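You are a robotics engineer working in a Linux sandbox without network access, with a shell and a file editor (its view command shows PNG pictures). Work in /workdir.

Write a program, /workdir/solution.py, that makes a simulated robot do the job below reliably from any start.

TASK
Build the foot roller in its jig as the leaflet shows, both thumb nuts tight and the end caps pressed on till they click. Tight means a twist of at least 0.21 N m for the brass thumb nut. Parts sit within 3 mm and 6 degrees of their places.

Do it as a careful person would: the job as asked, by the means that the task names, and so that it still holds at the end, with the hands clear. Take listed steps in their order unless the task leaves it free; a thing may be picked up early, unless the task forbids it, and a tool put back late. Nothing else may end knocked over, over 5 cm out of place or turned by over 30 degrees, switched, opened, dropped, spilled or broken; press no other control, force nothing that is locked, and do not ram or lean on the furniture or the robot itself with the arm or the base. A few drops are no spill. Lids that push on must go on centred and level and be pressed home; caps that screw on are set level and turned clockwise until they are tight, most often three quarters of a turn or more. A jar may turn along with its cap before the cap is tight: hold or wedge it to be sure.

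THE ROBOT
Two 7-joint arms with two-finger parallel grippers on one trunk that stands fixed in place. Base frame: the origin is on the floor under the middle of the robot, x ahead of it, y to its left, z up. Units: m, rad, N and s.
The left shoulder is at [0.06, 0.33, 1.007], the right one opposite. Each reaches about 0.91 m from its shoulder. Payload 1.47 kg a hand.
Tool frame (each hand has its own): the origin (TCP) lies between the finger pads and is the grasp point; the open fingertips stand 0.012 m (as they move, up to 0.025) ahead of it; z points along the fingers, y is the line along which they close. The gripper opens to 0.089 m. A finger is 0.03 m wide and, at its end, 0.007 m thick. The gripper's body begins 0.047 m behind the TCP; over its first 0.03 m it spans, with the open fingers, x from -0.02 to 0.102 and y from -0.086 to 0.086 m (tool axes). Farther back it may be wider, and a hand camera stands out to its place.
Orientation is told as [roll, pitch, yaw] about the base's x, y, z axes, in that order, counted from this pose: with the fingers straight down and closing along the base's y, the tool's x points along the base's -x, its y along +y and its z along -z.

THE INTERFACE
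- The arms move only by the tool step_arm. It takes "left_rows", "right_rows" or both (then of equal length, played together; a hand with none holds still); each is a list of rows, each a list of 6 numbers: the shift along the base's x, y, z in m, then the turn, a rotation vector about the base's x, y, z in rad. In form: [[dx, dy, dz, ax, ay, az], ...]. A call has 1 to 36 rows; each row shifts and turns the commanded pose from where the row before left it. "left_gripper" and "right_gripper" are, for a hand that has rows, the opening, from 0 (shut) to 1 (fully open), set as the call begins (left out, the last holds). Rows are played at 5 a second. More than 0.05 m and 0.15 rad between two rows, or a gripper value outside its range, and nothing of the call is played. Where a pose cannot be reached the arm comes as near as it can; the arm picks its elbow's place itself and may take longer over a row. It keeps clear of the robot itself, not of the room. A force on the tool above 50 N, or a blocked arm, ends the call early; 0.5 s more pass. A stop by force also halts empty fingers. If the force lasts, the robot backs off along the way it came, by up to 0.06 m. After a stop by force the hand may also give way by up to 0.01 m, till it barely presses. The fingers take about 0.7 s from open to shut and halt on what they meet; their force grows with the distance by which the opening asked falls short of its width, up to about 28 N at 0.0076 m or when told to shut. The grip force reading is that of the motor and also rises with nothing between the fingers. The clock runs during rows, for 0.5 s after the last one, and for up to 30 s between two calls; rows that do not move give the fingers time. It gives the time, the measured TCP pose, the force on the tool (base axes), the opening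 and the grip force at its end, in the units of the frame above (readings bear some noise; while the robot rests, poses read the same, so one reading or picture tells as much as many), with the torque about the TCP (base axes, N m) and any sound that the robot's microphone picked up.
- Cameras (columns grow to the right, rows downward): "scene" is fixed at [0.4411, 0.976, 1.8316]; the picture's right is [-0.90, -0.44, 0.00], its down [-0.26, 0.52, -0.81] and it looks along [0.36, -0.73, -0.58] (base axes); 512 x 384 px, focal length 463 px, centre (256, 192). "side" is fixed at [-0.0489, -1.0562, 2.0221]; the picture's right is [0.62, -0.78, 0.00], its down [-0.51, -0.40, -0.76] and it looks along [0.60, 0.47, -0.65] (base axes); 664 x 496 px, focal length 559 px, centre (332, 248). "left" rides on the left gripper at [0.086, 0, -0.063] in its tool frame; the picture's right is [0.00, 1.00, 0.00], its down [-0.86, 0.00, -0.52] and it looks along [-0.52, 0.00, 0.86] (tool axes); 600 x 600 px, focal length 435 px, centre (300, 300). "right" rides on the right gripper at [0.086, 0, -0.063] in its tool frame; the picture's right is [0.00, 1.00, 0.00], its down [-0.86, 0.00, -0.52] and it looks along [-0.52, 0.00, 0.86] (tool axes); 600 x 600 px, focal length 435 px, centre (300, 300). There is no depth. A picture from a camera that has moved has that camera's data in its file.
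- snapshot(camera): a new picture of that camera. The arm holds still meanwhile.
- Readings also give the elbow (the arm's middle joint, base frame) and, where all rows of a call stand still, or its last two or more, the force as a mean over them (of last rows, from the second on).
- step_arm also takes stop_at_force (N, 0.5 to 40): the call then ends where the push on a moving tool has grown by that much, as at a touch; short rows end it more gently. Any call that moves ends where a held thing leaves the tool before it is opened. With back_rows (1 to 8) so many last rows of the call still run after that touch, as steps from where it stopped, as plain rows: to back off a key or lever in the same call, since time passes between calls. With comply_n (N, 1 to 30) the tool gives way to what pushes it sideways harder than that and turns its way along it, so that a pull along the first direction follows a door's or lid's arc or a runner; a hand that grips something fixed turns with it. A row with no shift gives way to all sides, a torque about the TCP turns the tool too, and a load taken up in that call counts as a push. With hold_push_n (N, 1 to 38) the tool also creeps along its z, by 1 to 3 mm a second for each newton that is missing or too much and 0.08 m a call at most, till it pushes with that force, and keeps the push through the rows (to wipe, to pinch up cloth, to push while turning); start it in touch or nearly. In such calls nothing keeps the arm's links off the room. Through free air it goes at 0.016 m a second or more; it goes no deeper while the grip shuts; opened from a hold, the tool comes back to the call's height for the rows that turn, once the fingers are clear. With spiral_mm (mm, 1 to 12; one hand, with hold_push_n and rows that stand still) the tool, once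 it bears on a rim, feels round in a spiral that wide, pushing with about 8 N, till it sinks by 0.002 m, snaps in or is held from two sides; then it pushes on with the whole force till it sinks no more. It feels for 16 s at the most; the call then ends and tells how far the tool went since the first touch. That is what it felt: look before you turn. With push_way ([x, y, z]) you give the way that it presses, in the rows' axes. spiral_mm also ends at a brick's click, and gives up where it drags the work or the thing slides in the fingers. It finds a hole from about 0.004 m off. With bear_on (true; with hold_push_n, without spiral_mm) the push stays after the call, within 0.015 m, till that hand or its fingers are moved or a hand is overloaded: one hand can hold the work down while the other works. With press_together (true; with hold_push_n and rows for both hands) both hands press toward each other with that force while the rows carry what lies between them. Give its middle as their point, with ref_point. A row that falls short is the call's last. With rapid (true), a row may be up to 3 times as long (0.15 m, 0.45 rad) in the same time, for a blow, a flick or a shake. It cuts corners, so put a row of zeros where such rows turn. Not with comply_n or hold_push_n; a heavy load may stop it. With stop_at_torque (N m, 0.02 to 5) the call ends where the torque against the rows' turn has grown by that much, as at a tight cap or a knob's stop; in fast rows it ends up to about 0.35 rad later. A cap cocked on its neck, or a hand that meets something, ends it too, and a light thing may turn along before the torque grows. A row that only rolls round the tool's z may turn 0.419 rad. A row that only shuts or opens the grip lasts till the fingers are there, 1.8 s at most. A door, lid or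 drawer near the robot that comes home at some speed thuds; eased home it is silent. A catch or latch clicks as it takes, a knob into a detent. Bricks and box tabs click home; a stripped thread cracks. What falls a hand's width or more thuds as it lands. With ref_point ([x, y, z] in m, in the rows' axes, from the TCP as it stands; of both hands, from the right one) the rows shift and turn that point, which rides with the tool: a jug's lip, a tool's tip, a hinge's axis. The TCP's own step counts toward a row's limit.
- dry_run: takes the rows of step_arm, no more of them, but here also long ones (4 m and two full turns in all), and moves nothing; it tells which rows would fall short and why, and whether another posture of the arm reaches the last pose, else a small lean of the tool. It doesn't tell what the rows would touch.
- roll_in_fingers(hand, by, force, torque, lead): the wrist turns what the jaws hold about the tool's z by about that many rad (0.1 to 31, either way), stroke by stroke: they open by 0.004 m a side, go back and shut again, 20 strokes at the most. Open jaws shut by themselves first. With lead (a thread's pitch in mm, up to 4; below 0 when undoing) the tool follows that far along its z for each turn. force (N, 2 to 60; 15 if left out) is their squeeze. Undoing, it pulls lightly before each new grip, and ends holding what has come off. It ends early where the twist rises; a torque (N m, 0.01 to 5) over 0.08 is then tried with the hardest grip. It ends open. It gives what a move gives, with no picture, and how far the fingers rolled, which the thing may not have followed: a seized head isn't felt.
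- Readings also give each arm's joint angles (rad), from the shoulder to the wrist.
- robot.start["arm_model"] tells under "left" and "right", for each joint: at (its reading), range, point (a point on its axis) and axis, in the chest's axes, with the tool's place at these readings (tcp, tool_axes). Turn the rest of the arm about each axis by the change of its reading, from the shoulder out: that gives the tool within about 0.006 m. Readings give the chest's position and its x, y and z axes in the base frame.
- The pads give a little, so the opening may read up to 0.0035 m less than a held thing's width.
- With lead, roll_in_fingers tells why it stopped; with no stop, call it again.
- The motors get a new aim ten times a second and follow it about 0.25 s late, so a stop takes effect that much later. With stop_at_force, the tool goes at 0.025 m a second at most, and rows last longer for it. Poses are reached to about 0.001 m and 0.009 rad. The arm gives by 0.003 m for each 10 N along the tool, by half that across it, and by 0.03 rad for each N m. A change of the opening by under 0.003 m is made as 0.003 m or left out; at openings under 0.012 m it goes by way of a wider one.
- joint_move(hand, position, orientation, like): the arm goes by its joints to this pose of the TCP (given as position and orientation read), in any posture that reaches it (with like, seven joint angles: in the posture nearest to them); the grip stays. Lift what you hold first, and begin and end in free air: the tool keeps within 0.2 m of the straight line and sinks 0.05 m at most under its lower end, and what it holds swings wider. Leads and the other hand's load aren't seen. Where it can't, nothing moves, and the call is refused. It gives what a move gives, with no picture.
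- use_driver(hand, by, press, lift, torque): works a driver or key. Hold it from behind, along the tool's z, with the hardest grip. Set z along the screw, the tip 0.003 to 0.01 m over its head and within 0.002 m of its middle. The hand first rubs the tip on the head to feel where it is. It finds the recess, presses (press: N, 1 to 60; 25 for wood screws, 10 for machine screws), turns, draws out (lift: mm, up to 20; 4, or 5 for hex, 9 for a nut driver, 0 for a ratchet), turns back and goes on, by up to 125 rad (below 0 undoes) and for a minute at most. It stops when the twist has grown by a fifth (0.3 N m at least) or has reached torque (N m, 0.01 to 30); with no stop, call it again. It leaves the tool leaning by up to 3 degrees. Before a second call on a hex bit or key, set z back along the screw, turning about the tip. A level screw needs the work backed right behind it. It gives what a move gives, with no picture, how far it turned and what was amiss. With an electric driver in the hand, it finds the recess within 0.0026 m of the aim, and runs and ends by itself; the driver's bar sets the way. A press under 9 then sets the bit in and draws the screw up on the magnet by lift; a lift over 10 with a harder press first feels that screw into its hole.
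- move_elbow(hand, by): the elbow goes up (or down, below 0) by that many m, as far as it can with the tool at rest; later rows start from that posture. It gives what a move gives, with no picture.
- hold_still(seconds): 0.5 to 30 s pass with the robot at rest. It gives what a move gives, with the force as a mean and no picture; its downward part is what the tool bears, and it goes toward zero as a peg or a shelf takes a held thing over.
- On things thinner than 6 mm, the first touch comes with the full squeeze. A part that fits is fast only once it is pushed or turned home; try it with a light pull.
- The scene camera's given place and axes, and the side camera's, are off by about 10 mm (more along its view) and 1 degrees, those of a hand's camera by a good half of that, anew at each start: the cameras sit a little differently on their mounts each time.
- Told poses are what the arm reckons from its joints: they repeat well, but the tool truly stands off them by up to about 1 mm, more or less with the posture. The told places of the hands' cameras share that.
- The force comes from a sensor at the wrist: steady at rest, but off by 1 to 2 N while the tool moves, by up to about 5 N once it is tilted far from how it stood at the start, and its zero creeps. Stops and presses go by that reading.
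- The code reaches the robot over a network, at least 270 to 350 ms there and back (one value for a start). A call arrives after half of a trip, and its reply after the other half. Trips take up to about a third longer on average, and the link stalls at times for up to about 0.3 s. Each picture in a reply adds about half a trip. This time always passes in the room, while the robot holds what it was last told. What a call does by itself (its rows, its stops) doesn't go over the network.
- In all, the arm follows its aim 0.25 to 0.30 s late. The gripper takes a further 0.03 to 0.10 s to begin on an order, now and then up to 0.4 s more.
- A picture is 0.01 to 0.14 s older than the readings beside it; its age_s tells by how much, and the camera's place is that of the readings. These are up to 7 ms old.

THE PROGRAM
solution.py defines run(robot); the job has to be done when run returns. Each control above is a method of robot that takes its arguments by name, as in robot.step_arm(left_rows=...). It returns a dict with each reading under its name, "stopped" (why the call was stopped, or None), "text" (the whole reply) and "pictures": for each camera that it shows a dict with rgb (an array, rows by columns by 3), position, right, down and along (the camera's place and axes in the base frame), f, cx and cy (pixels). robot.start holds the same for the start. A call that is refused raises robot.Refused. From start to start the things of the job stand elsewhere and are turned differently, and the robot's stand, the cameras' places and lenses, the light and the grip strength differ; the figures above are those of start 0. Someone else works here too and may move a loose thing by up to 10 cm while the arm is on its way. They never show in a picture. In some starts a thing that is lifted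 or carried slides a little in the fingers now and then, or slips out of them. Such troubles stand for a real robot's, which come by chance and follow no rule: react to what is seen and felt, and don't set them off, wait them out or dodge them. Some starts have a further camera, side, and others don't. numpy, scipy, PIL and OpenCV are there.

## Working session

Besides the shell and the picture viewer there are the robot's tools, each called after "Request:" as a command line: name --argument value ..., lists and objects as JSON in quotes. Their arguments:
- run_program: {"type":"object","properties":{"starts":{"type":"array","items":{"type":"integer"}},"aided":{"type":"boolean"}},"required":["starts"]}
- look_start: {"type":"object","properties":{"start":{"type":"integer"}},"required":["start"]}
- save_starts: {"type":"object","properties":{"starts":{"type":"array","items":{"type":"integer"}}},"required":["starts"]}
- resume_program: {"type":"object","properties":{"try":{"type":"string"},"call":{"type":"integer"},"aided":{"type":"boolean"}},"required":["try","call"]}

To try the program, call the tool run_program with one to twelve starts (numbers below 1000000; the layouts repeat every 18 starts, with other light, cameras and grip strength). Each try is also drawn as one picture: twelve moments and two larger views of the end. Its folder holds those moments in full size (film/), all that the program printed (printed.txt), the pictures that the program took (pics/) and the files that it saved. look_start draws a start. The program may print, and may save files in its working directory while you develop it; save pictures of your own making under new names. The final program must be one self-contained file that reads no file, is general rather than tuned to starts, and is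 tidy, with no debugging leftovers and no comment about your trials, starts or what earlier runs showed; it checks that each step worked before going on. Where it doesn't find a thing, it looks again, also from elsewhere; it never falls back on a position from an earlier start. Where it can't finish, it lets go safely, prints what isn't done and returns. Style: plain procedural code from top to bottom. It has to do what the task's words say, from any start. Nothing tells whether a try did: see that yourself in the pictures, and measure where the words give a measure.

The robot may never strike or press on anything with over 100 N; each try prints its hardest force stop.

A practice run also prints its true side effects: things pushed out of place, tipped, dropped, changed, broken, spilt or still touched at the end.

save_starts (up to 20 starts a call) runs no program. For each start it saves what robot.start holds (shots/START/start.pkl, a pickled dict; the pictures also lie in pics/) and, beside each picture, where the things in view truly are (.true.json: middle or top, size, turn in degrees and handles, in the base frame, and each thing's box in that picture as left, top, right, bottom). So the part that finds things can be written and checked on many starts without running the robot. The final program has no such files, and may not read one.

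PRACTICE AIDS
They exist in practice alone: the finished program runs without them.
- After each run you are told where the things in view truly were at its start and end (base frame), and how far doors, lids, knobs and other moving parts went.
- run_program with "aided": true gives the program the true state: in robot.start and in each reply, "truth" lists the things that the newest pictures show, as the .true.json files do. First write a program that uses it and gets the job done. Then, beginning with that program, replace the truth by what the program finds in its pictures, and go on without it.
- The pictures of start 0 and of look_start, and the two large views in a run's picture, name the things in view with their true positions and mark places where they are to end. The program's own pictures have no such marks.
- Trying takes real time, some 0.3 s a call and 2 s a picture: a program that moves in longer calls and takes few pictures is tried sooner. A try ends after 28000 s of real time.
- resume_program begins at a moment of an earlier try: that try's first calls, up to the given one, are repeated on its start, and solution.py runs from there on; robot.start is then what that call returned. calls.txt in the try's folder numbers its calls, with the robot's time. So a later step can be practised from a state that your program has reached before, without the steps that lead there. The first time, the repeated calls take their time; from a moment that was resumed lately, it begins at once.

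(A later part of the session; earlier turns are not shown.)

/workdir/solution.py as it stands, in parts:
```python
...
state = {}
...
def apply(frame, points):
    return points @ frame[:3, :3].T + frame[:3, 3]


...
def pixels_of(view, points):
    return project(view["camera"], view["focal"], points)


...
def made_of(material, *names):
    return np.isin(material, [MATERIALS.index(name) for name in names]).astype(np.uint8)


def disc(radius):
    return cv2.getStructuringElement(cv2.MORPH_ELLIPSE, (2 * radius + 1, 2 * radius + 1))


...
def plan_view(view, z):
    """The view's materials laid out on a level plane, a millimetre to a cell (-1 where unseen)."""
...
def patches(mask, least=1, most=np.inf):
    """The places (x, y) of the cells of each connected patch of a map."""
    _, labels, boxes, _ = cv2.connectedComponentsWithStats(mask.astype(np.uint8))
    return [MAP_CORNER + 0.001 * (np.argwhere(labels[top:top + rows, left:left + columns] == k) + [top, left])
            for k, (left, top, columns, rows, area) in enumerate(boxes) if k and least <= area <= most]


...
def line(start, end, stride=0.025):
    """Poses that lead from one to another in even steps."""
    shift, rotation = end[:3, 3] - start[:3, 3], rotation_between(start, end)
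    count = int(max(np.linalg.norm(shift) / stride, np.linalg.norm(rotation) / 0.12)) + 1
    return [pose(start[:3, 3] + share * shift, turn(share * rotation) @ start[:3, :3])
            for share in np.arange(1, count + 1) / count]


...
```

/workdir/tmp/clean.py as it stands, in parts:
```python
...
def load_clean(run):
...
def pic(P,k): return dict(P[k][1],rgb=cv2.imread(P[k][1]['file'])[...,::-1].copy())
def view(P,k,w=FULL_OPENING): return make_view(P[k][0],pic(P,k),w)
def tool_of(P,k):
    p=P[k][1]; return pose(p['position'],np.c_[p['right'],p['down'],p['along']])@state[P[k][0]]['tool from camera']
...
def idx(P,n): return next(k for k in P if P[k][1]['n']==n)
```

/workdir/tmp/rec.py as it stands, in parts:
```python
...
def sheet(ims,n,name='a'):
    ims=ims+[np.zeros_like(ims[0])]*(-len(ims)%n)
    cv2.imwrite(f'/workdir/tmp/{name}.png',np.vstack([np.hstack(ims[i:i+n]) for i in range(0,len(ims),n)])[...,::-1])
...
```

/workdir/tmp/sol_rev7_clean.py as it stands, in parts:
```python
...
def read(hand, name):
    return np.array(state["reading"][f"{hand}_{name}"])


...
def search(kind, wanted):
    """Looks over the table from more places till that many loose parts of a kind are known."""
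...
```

View /workdir/tmp/b.png

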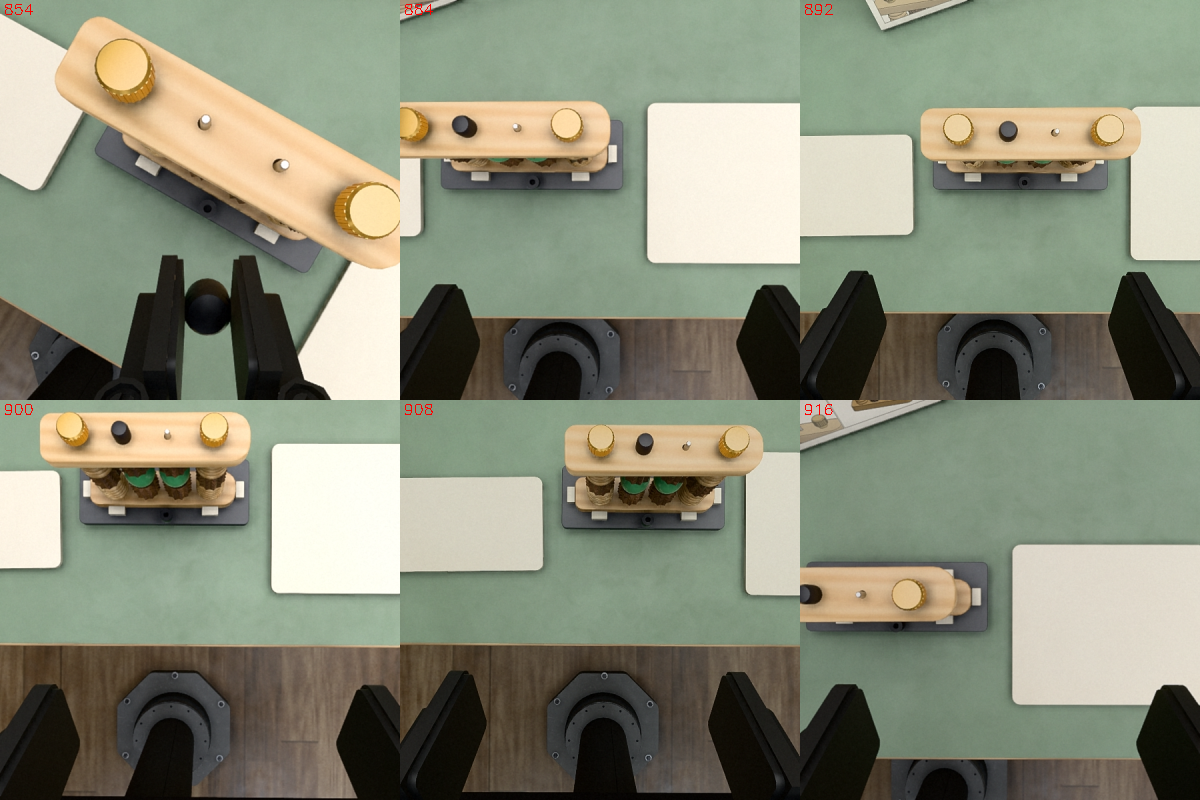

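```bash
cd /workdir/tmp; sed -n '/^def run(robot):/,$p' ../runs/018_start0/solution.py | sed -n '/_run0 = run/,$p' | head -70; cat > t47.py <<'EOF'
from clean import *
P=load_clean('023_start143')
def ortho(v,img,z,k=4):
    xs,ys=np.meshgrid(np.arange(-.14,.14,.001/k),np.arange(-.06,.06,.001/k))
    p=pixels_of(v,apply(state['jig'],np.stack([-xs,ys,xs*0+z],-1))).astype(np.float32)
    return cv2.remap(img,p[...,0],p[...,1],cv2.INTER_CUBIC)
ims=[]
for k,z in ((6,.762),(2,.762),(idx(P,900),.758),(idx(P,854),.758)):
    im=ortho(view(P,k),pic(P,k)['rgb'],z,2.5); im=(255*(im/255)**.6).astype(np.uint8)
    for x in range(-140,140,10): cv2.line(im,(int((x+140)*2.5),0),(int((x+140)*2.5),6 if x%50 else 14),(255,0,0),1)
    for y in range(-60,60,10): cv2.line(im,(0,int((y+60)*2.5)),(6 if y%50 else 14,int((y+60)*2.5)),(255,0,0),1)
    ims.append(im)
sheet(ims,2)
for z in (.756,.76,.762,.764,.768):
  for k in (6,2,5):
    pl=plan_view(view(P,k),z); out=[]
    for pl_ in patches(cv2.morphologyEx(made_of(pl,'white'),cv2.MORPH_OPEN,disc(1)),100,700):
        q=apply(np.linalg.inv(state['jig']),np.c_[pl_,np.zeros(len(pl_))])
        if abs(q[:,0]).max()<.13 and abs(q[:,1]).max()<.05: out.append(np.r_[q[:,0].min(),q[:,0].max(),q[:,1].min(),q[:,1].max()]*1000)
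    print(z,k,[o.round().astype(int).tolist() for o in out])
EOF
python t47.py
```

```text
_run0 = run
def run(robot):
    try: _run0(_Robot(robot))
    except Exception: print(_tb.format_exc()[-900:])
    print("t=%.0f pics=%d" % (state["reading"]["time_s"], _D["npic"]))
    _pickle.dump((_D["rec"], {k: v for k, v in state.items() if k in ("left", "right", "table", "tray", "leaflet")}), open("rec.pkl", "wb"))

# ---- experiment: drop small parts and pick them up again
_fl0 = fit_loose_part
def _true(kind, p):
    T = [t for t in _D["truth"] or [] if kind in t["name"] and np.linalg.norm(t["centre"][:2] - p[:2]) < .015]
    return T[0] if T else None
def fit_loose_part(kind, rough, views):
    F, s = _fl0(kind, rough, views); t = _true(kind, F[:3, 3])
    tilt = np.degrees(np.arccos(np.clip(F[2, 2], -1, 1)))
    _log("FIT", kind, [v["n"] for v in views], "fit %.0f %.2f" % (tilt, s), "true", t and (t["tilt"], ((F[:3, 3] - t["centre"]) * 1e3).round(0)))
    if t and t["tilt"] > 170 and tilt < 10: F, s = fit_resting(kind, rough, views, UPSIDE_DOWN[:3, :3])
    return F, s
def build():
    first_survey()
    rng = np.random.default_rng(int(state["jig"][0, 3] * 1e6) % 9999)
    for kind in ("nut", "cap"):
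        goal = seat(kind, 0, RELEASE_Z[kind]); last = goal; drops = 0
        for attempt in range(11):
            if state["reading"]["time_s"] > (330 if kind == "nut" else 620): break
            if not search(kind, 2) and not loose_parts(kind): break
            choices = loose_parts(kind, last)
            if attempt == 0 and kind == "cap":
                tr = [t["centre"] for t in state["robot"].start["truth"] if "cap" in t["name"]]
                if tr: choices = loose_parts(kind, pose(tr[0]))
            frame = examine(kind, choices[0], goal, (0.09, 0.12, 0.06)[attempt % 3])
            plan = None if frame is None else plan_move(kind, frame, goal)
            if plan is None: continue
            hand, held, place = plan
            if not pick_up(hand, kind, frame, held): continue
            if place is not None:
                lay_down(hand, kind, place); last = place; continue
            target = best_pose(hand, kind, goal, state["held"], height_maps(), PLACE_SPARE)
            if target is not None and frame[2, 2] < .9: _log("RECOVERED?", kind, inspect(hand, kind, target))
            if not holds(hand, kind): continue
            spot = np.r_[state["jig"][:2, 3] + [-0.125, rng.uniform(-.1, .1)], 0.78]
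            g = np.arcsin(state["held"][0, 2]); tip = (0.7, 1.2, 1.5, 1.9)[rng.integers(4)]
            T = pose(spot, lean(bearing(hand, spot) + SIDE[hand] * -0.9, max(g - tip * .8, -.75)) @ turn([0, 0, 0]))
            T = pose(spot, turn(unit(np.cross(UP, T[:3, 1])) * rng.uniform(-.45, .45)) @ T[:3, :3])
            T = shifted(T, UP * max(0.008 - headroom(hand_points(kind, .02), T[None], height_maps()[1])[0], 0))
            if not travel(hand, T):
                lay_down(hand, kind, frame); continue
            _log("DROP", kind, _f(tool(hand) @ state["held"]))
            set_opening(hand, .05); last = pose(spot); state["loose"].append((kind, resting(kind, spot, np.eye(3))))
            state[hand]["failed"] = []
right [-5.37  -2.56  12.948] [141. 161. 139.] 0.6
left [ 2.925  0.667 -0.978] [136. 158. 133.] 0.8
True [ 0.679 -0.05  -0.   ]
0.756 6 [[-83, -57, 26, 38], [58, 84, 26, 39], [-122, -111, -13, 12], [113, 123, -13, 12], [-52, -31, -49, -24], [27, 45, -49, -24], [-84, -58, -40, -28], [57, 84, -40, -28]]
0.756 2 [[-82, -56, 26, 38], [58, 85, 26, 38], [-121, -108, -14, 12], [111, 124, -14, 12], [-83, -48, -45, -22], [4, 25, -43, -22], [57, 89, -40, -22]]
0.756 5 [[-83, -58, 27, 39], [58, 83, 27, 39], [-122, -110, -13, 13], [110, 122, -12, 13], [-119, -103, -35, -18], [-53, -38, -36, -20], [57, 94, -42, -20], [12, 28, -40, -21], [-84, -50, -41, -27]]
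0.76 6 [[-82, -57, 26, 38], [57, 83, 27, 38], [-121, -109, -13, 12], [111, 121, -12, 13], [-51, -30, -48, -23], [27, 44, -48, -23], [-83, -57, -39, -27], [57, 83, -39, -27]]
0.76 2 [[-82, -57, 26, 38], [57, 84, 26, 39], [-121, -108, -13, 13], [110, 122, -13, 13], [-83, -48, -44, -21], [3, 24, -42, -21], [56, 86, -39, -22]]
0.76 5 [[-82, -57, 27, 40], [58, 82, 28, 39], [110, 121, -12, 14], [-120, -109, -12, 13], [-117, -102, -34, -17], [-53, -37, -35, -19], [12, 28, -39, -20], [57, 93, -41, -19], [-83, -50, -40, -26], [-130, -117, -41, -28]]
0.762 6 [[-82, -56, 26, 38], [57, 82, 27, 39], [-120, -109, -12, 12], [111, 121, -12, 13], [-51, -29, -48, -23], [27, 45, -47, -23], [-82, -57, -38, -27], [56, 82, -38, -27]]
0.762 2 [[-82, -57, 26, 38], [56, 83, 27, 39], [-121, -108, -13, 13], [108, 121, -13, 13], [-83, -49, -44, -21], [2, 23, -42, -21], [55, 87, -38, -21]]
0.762 5 [[-81, -56, 27, 40], [58, 82, 28, 40], [109, 121, -11, 14], [-120, -108, -12, 13], [-117, -101, -34, -16], [-52, -37, -34, -19], [12, 28, -39, -19], [57, 93, -40, -19], [-82, -49, -39, -26]]
0.764 6 [[-81, -56, 26, 38], [57, 82, 27, 39], [-119, -108, -12, 13], [109, 120, -11, 13], [-50, -30, -47, -22], [26, 44, -46, -22], [-82, -56, -38, -26], [56, 82, -38, -26]]
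0.764 2 [[-82, -57, 27, 38], [55, 82, 27, 39], [-121, -108, -12, 14], [107, 120, -13, 13], [-83, -49, -43, -20], [2, 23, -41, -20], [54, 86, -38, -20]]
0.764 5 [[-81, -56, 27, 40], [58, 82, 28, 40], [-119, -107, -11, 14], [109, 120, -11, 14], [-116, -101, -33, -16], [-52, -36, -34, -18], [12, 28, -38, -19], [56, 93, -40, -19], [-81, -49, -39, -25]]
0.768 6 [[-80, -56, 26, 38], [56, 81, 27, 39], [108, 118, -10, 14], [-118, -106, -11, 13], [-47, -29, -38, -22], [27, 43, -45, -21], [-81, -55, -37, -25], [55, 81, -37, -25]]
0.768 2 [[-82, -58, 27, 39], [54, 80, 27, 39], [-120, -108, -11, 14], [105, 117, -12, 14], [-83, -49, -42, -20], [1, 22, -40, -19], [54, 84, -37, -19]]
0.768 5 [[-80, -55, 28, 40], [58, 81, 28, 40], [-118, -106, -10, 14], [108, 120, -10, 15], [-115, -99, -32, -15], [-51, -36, -33, -18], [13, 28, -37, -18], [56, 91, -39, -18], [-80, -48, -38, -24]]
```

View /workdir/tmp/a.png

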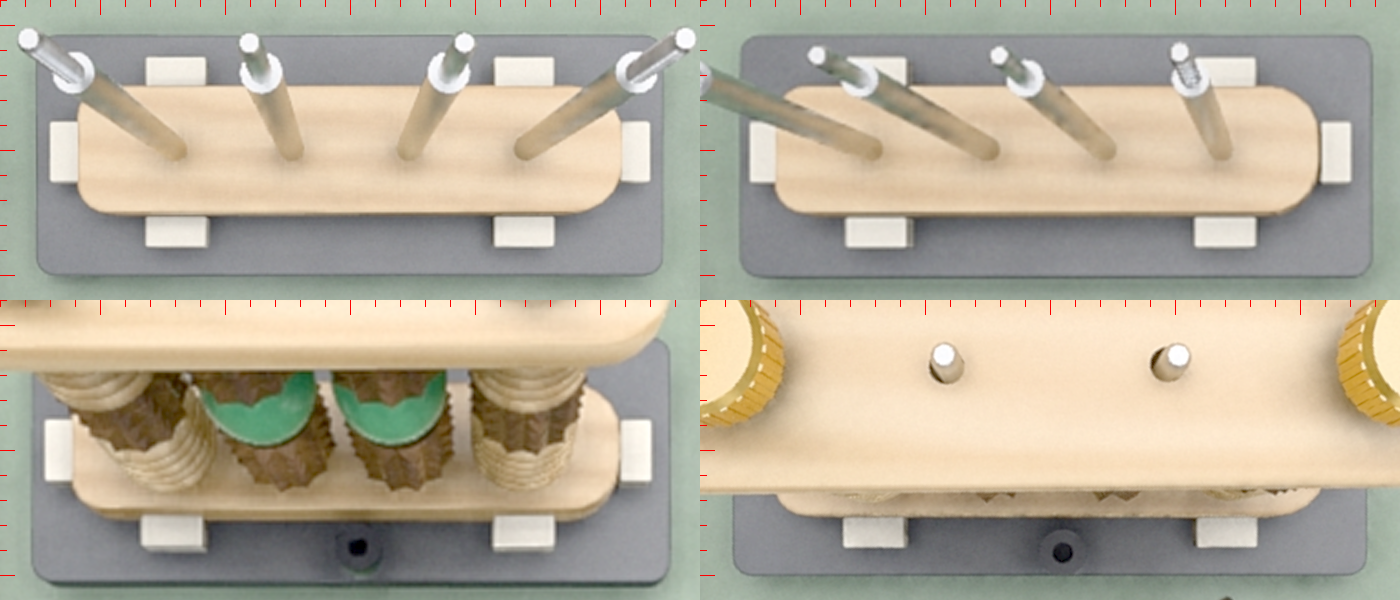

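```bash
cd /workdir; sed -n 1175,1215p runs/019_start83/log.txt | cut -c1-230; grep -h "< carry" runs/0{19,20,22}_*/log.txt | grep False | awk '{print $5}' | sort | uniq -c; cat tmp/x_drop.py | head -5; cd tmp; python - <<'EOF'
from clean import *
P=load_clean('023_start143')
for k in P:
    if 790<P[k][1]['n']<860: T=tool_of(P,k); print(P[k][1]['n'],P[k][0],T[:3,3],T[:3,2])
EOF
```

```text
1255.2       measure cap v97 d [ 0.04 -0.04 -0.  ] rot [ 0.  0. -0.] score 0.99 P(0.5579 -0.5414 0.7570|z 0.00 -0.00 1.00|x 1.00 -0.00 -0.00)
1257.0       . #629 r step_ 2  0.5557 -0.5401 0.8292 e(0.2 0.2 0.5) F [-0.1, -0.7, -1.2] Tz 0.06 w 0.0329 0.0 
1260.5       . #630 r step_ 13  0.5553 -0.5404 0.7804 e(-0.2 -0.1 -0.3) F [0.0, -0.6, -1.3] Tz 0.05 w 0.0329 0.1 
1261.7       . #631 r step_ 1 g0.0000 0.5554 -0.5404 0.7805 e(-0.1 -0.1 -0.2) F [0.1, -0.7, -1.3] Tz 0.06 w 0.0175 28.0 
1261.7       TRUE black end cap [0.558, -0.541, 0.757] tilt 0 in tool [-0.0099 -0.0002  0.0213]
1261.7       measure cap v98 d [-0.1  -0.01 -0.  ] rot [0. 0. 0.] score 0.98 P(0.5578 -0.5412 0.7570|z -0.00 -0.00 1.00|x 0.90 -0.44 0.00)
1261.7     < pick_up = True
1261.7     > put_on right cap 1 0.91
1261.7       > inspect right cap P(0.6776 -0.1783 0.9334|z 0.50 0.14 -0.85|x 0.82 0.22 0.52)
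1269.1           . #634 r step_ 28  0.5994 -0.1990 0.9719 e(-0.9 0.0 0.1) F [-0.2, -0.6, -1.4] Tz 0.03 w 0.0175 27.8 [-0.  -0.   0.3  2.3  0.   0.3 -0.1] 
1269.1         < carry right cap = True cpu 0.0
1269.1         TRUE black end cap [0.602, -0.198, 0.948] tilt 0 in tool [-0.0103 -0.0002  0.0212]
1269.1         < measure_rods {v99} (1,2) = True P(0.6797 -0.2010 -0.0002|z 0.00 0.00 1.00|x -0.00 1.00 0.00) 1.5709 cpu 0.0
1269.1         measure cap v99 d [-0.  0. -0.] rot [-0. -0. -0.] score 0.91 P(0.6023 -0.1982 0.9481|z 0.00 -0.00 1.00|x 0.97 0.26 0.00)
1269.1         measure cap v99 d [ 1.33  0.   -1.61] rot [-0.    -0.028 -0.   ] score 1.00 P(0.6026 -0.1981 0.9502|z 0.03 0.01 1.00|x 0.97 0.26 -0.03)
1269.1       < inspect = True
1269.1       > feel_down right cap P(0.6771 -0.1786 0.9331|z 0.50 0.14 -0.85|x 0.82 0.22 0.52) ((0,0,0),(0.0012,0,0),(0.0006,0.001039,0),(-0.0006,0.001039,0))
1271.2         . #636 r step_ 6  0.6678 -0.1814 0.9713 e(-9.3 -2.9 16.8) F [-0.2, -0.7, -1.4] Tz 0.04 w 0.0 22.1 STOP in row 4 (right hand): the held thing left the tool || heard: thud
1272.5           . #637 r step_ 2  0.6679 -0.1814 0.9931 e(0.1 0.0 -0.2) F [-0.1, -0.4, -1.4] Tz 0.03 w 0.0 22.6 
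1273.9           . #638 r joint 0  0.6767 -0.1786 0.9940 e(-0.4 -0.1 0.7) F [-0.2, -0.7, -1.3] Tz 0.04 w 0.0 21.6 [ 0.3  0.2 -0.1  1.9  0.1  0.5 -0.1] 
1275.3           . #639 r step_ 3  0.6768 -0.1785 0.9548 e(-0.3 0.0 0.3) F [-0.1, -0.8, -1.2] Tz 0.05 w 0.0 22.3 
1275.3         < fly right P(0.6771 -0.1786 0.9546|z 0.50 0.14 -0.85|x 0.82 0.22 0.52) = True cpu 0.0
1275.3       < feel_down = True
1276.8       . #640 r step_ 1 g0.0260 0.6768 -0.1785 0.9548 e(-0.3 0.0 0.3) F [-0.1, -0.7, -1.3] Tz 0.04 w 0.026 0.1 
1276.8     < put_on = True
1276.8   < bring = right
1276.8   > press_cap right 1
1278.2     . #641 r step_ 3  0.6765 -0.1789 0.9927 e(-0.6 -0.4 -0.6) F [-0.1, -0.7, -1.5] Tz 0.05 w 0.026 0.0 
1279.6     . #642 r step_ 1 g0.0000 0.6765 -0.1788 0.9939 e(-0.6 -0.3 0.6) F [-0.1, -0.6, -1.2] Tz 0.03 w 0.0 22.2 
1280.8       . #643 r joint 0  0.6779 -0.1778 0.9935 e(-0.5 0.4 0.2) F [-0.1, -0.5, -1.3] Tz 0.04 w 0.0 22.2 [ 0.2  0.2  0.   1.9  0.   0.4 -0. ] 
1282.2       . #644 r step_ 3  0.6782 -0.1788 0.9556 e(-0.2 -0.6 0.0) F [-0.2, -0.7, -1.4] Tz 0.05 w 0.0 22.6 
1282.2     < fly right P(0.6785 -0.1782 0.9556|z 0.51 0.12 -0.85|x 0.83 0.20 0.52) = True cpu 0.0
1285.8     . #645 r step_ 14  0.6784 -0.1783 0.9392 e(-0.0 -0.1 3.6) F [-0.2, -1.2, -0.8] Tz 0.04 w 0.0 23.2 STOP in row 14 (right hand): force
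1285.8   < press_cap = False
1287.4   . #646 r step_ 1 g0.0890 0.6784 -0.1783 0.9392 e(-0.0 -0.1 0.0) F [-0.2, -0.6, -1.4] Tz 0.03 w 0.0888 0.1 
1289.2     . #647 r step_ 4  0.6785 -0.1785 0.9938 e(0.1 -0.3 0.5) F [-0.2, -0.6, -1.4] Tz 0.03 w 0.0888 0.1 
1291.8     . #648 r joint 0  0.5706 -0.5497 1.0800 e(0.6 0.3 0.0) F [0.2, -0.6, -1.4] Tz 0.03 w 0.0888 0.1 [-0.5 -0.1  0.   2.   0.4  0.8 -0.7] 
1291.8   < fly right P(0.5700 -0.5500 1.0800|z 0.52 0.00 -0.86|x 0.86 -0.00 0.52) = True cpu 0.0
1294.7     . #650 r joint 0  0.5703 -0.3505 1.0796 e(0.3 -0.5 -0.4) F [0.0, -0.7, -1.3] Tz 0.06 w 0.0888 0.0 [-0.7 -0.3  0.6  2.2  0.3  0.7 -0.3] 
1294.7   < fly right P(0.5700 -0.3500 1.0800|z 0.52 0.00 -0.86|x 0.86 -0.00 0.52) = True cpu 0.0
1297.6     . #652 r joint 0  0.5698 -0.1502 1.0800 e(-0.2 -0.2 -0.0) F [-0.2, -0.7, -1.5] Tz 0.06 w 0.0888 0.0 [ 0.5 -0.2 -0.1  2.1 -0.3  0.7  0.6] 
      2 bar
      2 jade
      6 nut
      4 ribbed
      2 studded

# ---- experiment: drop small parts and pick them up again
_fl0 = fit_loose_part
def _true(kind, p):
    T = [t for t in _D["truth"] or [] if kind in t["name"] and np.linalg.norm(t["centre"][:2] - p[:2]) < .015]
right [-5.37  -2.56  12.948] [141. 161. 139.] 0.6
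left [ 2.925  0.667 -0.978] [136. 158. 133.] 0.8
True [ 0.679 -0.05  -0.   ]
791 right [ 0.57 -0.35  1.08] [ 0.516  0.003 -0.857]
793 right [ 0.57 -0.15  1.08] [ 0.515  0.004 -0.857]
797 left [0.569 0.351 1.08 ] [ 0.513  0.002 -0.858]
799 left [0.57 0.15 1.08] [ 0.514 -0.003 -0.858]
801 left [ 0.57 -0.02  1.08] [ 0.515  0.001 -0.857]
805 right [ 0.47  -0.511  1.11 ] [ 0.513  0.002 -0.858]
807 right [ 0.47 -0.31  1.11] [ 0.515  0.    -0.857]
809 right [ 0.47 -0.11  1.11] [ 0.518  0.001 -0.855]
813 left [0.47 0.39 1.11] [ 0.515 -0.001 -0.857]
815 left [0.47 0.19 1.11] [ 0.514  0.004 -0.858]
817 left [0.47 0.02 1.11] [ 0.517  0.007 -0.856]
821 right [ 0.63  -0.601  1.08 ] [ 0.516  0.002 -0.857]
823 right [ 0.63 -0.4   1.08] [ 0.518  0.001 -0.855]
825 right [ 0.63 -0.2   1.08] [ 0.518  0.002 -0.855]
829 left [0.63  0.301 1.08 ] [ 0.515  0.003 -0.857]
831 left [0.63 0.1  1.08] [ 0.518  0.001 -0.855]
834 left [ 0.63 -0.07  1.08] [ 0.516 -0.    -0.857]
838 right [ 0.434 -0.406  0.85 ] [ 0.517  0.024 -0.856]
842 right [ 0.439 -0.526  0.85 ] [ 0.514  0.022 -0.857]
847 right [ 0.554 -0.461  0.831] [ 0.511 -0.11  -0.852]
851 right [ 0.555 -0.46   0.781] [ 0.512 -0.11  -0.852]
854 right [ 0.605 -0.069  0.971] [ 0.452  0.262 -0.852]
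```

```bash
cd /workdir/tmp && cat > t48.py <<'EOF'
import glob,re,sys
for f in sorted(glob.glob('/workdir/runs/0*/log.txt')):
    if f.split('/')[-2][:3] not in sys.argv[1:]: continue
    L=open(f).read().splitlines(); ctx='';jig=''
    for i,l in enumerate(L):
        m=re.match(r'\s*[\d.]+\s+> (\w+) \w+ (\w+)',l)
        if m: ctx=m.group(1)+' '+m.group(2)
        m=re.search(r'measure_rods.*True P\(([-\d.]+) ([-\d.]+)',l)
        if m: jig=list(map(float,m.groups()))
        if 'left the tool' in l:
            p=list(map(float,re.search(r'([-\d.]+) ([-\d.]+) ([-\d.]+) e\(',l).groups()))
            nx=next((x for x in L[i:] if '< fit_loose_part' in x),'')
            m=re.search(r'= \(P\(([-\d.]+) ([-\d.]+) ([-\d.]+)\|z \S+ \S+ (\S+)\|',nx)
            print(f.split('/')[-2],ctx,'at %.3f %.3f %.3f'%(p[0]-jig[0],p[1]-jig[1],p[2]),'next', m and '%.3f %.3f %s %s'%(float(m[1])-jig[0],float(m[2])-jig[1],m[3],m[4]))
EOF
python t48.py 016 019 020 022; python - <<'EOF'
from clean import *
P=load_clean('023_start143')
for k in P:
    if 750<P[k][1]['n']<792: T=tool_of(P,k); print(P[k][1]['n'],P[k][0],T[:3,3],T[:3,2])
EOF
```

```text
016_start59 lay_down nut at -0.122 -0.268 0.802 next -0.079 -0.296 0.7562 0.99
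016_start60 inspect studded at -0.051 -0.162 0.895 next -0.080 0.266 0.7680 1.00
016_start60 inspect nut at -0.109 -0.058 0.798 next -0.104 -0.120 0.7514 -0.54
016_start62 inspect ribbed at 0.009 0.184 0.887 next 0.080 0.167 0.7600 -0.00
016_start68 inspect jade at -0.046 0.218 0.837 next -0.051 0.260 0.7680 1.00
019_start74 inspect nut at -0.095 -0.158 0.816 next -0.121 -0.180 0.7617 0.70
019_start80 inspect nut at -0.090 -0.129 0.822 next -0.099 -0.174 0.7585 1.00
019_start83 feel_down cap at -0.012 0.020 0.971 next None
020_start106 inspect nut at -0.109 -0.195 0.824 next -0.113 -0.229 0.7585 1.00
020_start80 inspect nut at -0.094 -0.149 0.835 next -0.084 -0.232 0.7585 -1.00
020_start91 inspect ribbed at -0.012 0.168 0.934 next -0.012 0.148 0.7640 0.86
020_start91 inspect ribbed at -0.040 0.153 0.893 next -0.022 0.150 0.7638 0.92
020_start91 feel_down nut at -0.032 -0.068 0.971 next -0.173 -0.079 0.7495 1.00
022_start121 inspect jade at -0.061 0.243 0.807 next -0.072 0.303 0.7680 1.00
022_start121 inspect ribbed at -0.062 0.231 0.807 next -0.082 0.263 0.7680 1.00
022_start121 inspect bar at 0.008 -0.248 0.939 next 0.010 -0.254 0.7570 1.00
022_start121 inspect bar at 0.012 -0.261 0.873 next 0.010 -0.253 0.7570 1.00
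022_start123 inspect studded at -0.045 -0.137 0.858 next -0.046 -0.179 0.7680 1.00
022_start123 inspect ribbed at -0.062 0.170 0.844 next -0.051 0.210 0.7680 1.00
022_start125 inspect nut at -0.118 -0.161 0.821 next -0.122 -0.201 0.7585 1.00
022_start125 inspect nut at -0.082 0.079 0.896 next -0.082 0.074 0.7495 1.00
right [-5.37  -2.56  12.948] [141. 161. 139.] 0.6
left [ 2.925  0.667 -0.978] [136. 158. 133.] 0.8
True [ 0.679 -0.05  -0.   ]
769 right [ 0.474 -0.32   0.85 ] [ 0.514 -0.061 -0.855]
773 right [ 0.46  -0.439  0.85 ] [ 0.511 -0.064 -0.857]
778 right [ 0.555 -0.39   0.831] [ 0.521 -0.017 -0.853]
782 right [ 0.555 -0.391  0.781] [ 0.521 -0.017 -0.854]
789 right [ 0.571 -0.547  1.079] [ 0.515  0.005 -0.857]
791 right [ 0.57 -0.35  1.08] [ 0.516  0.003 -0.857]
```

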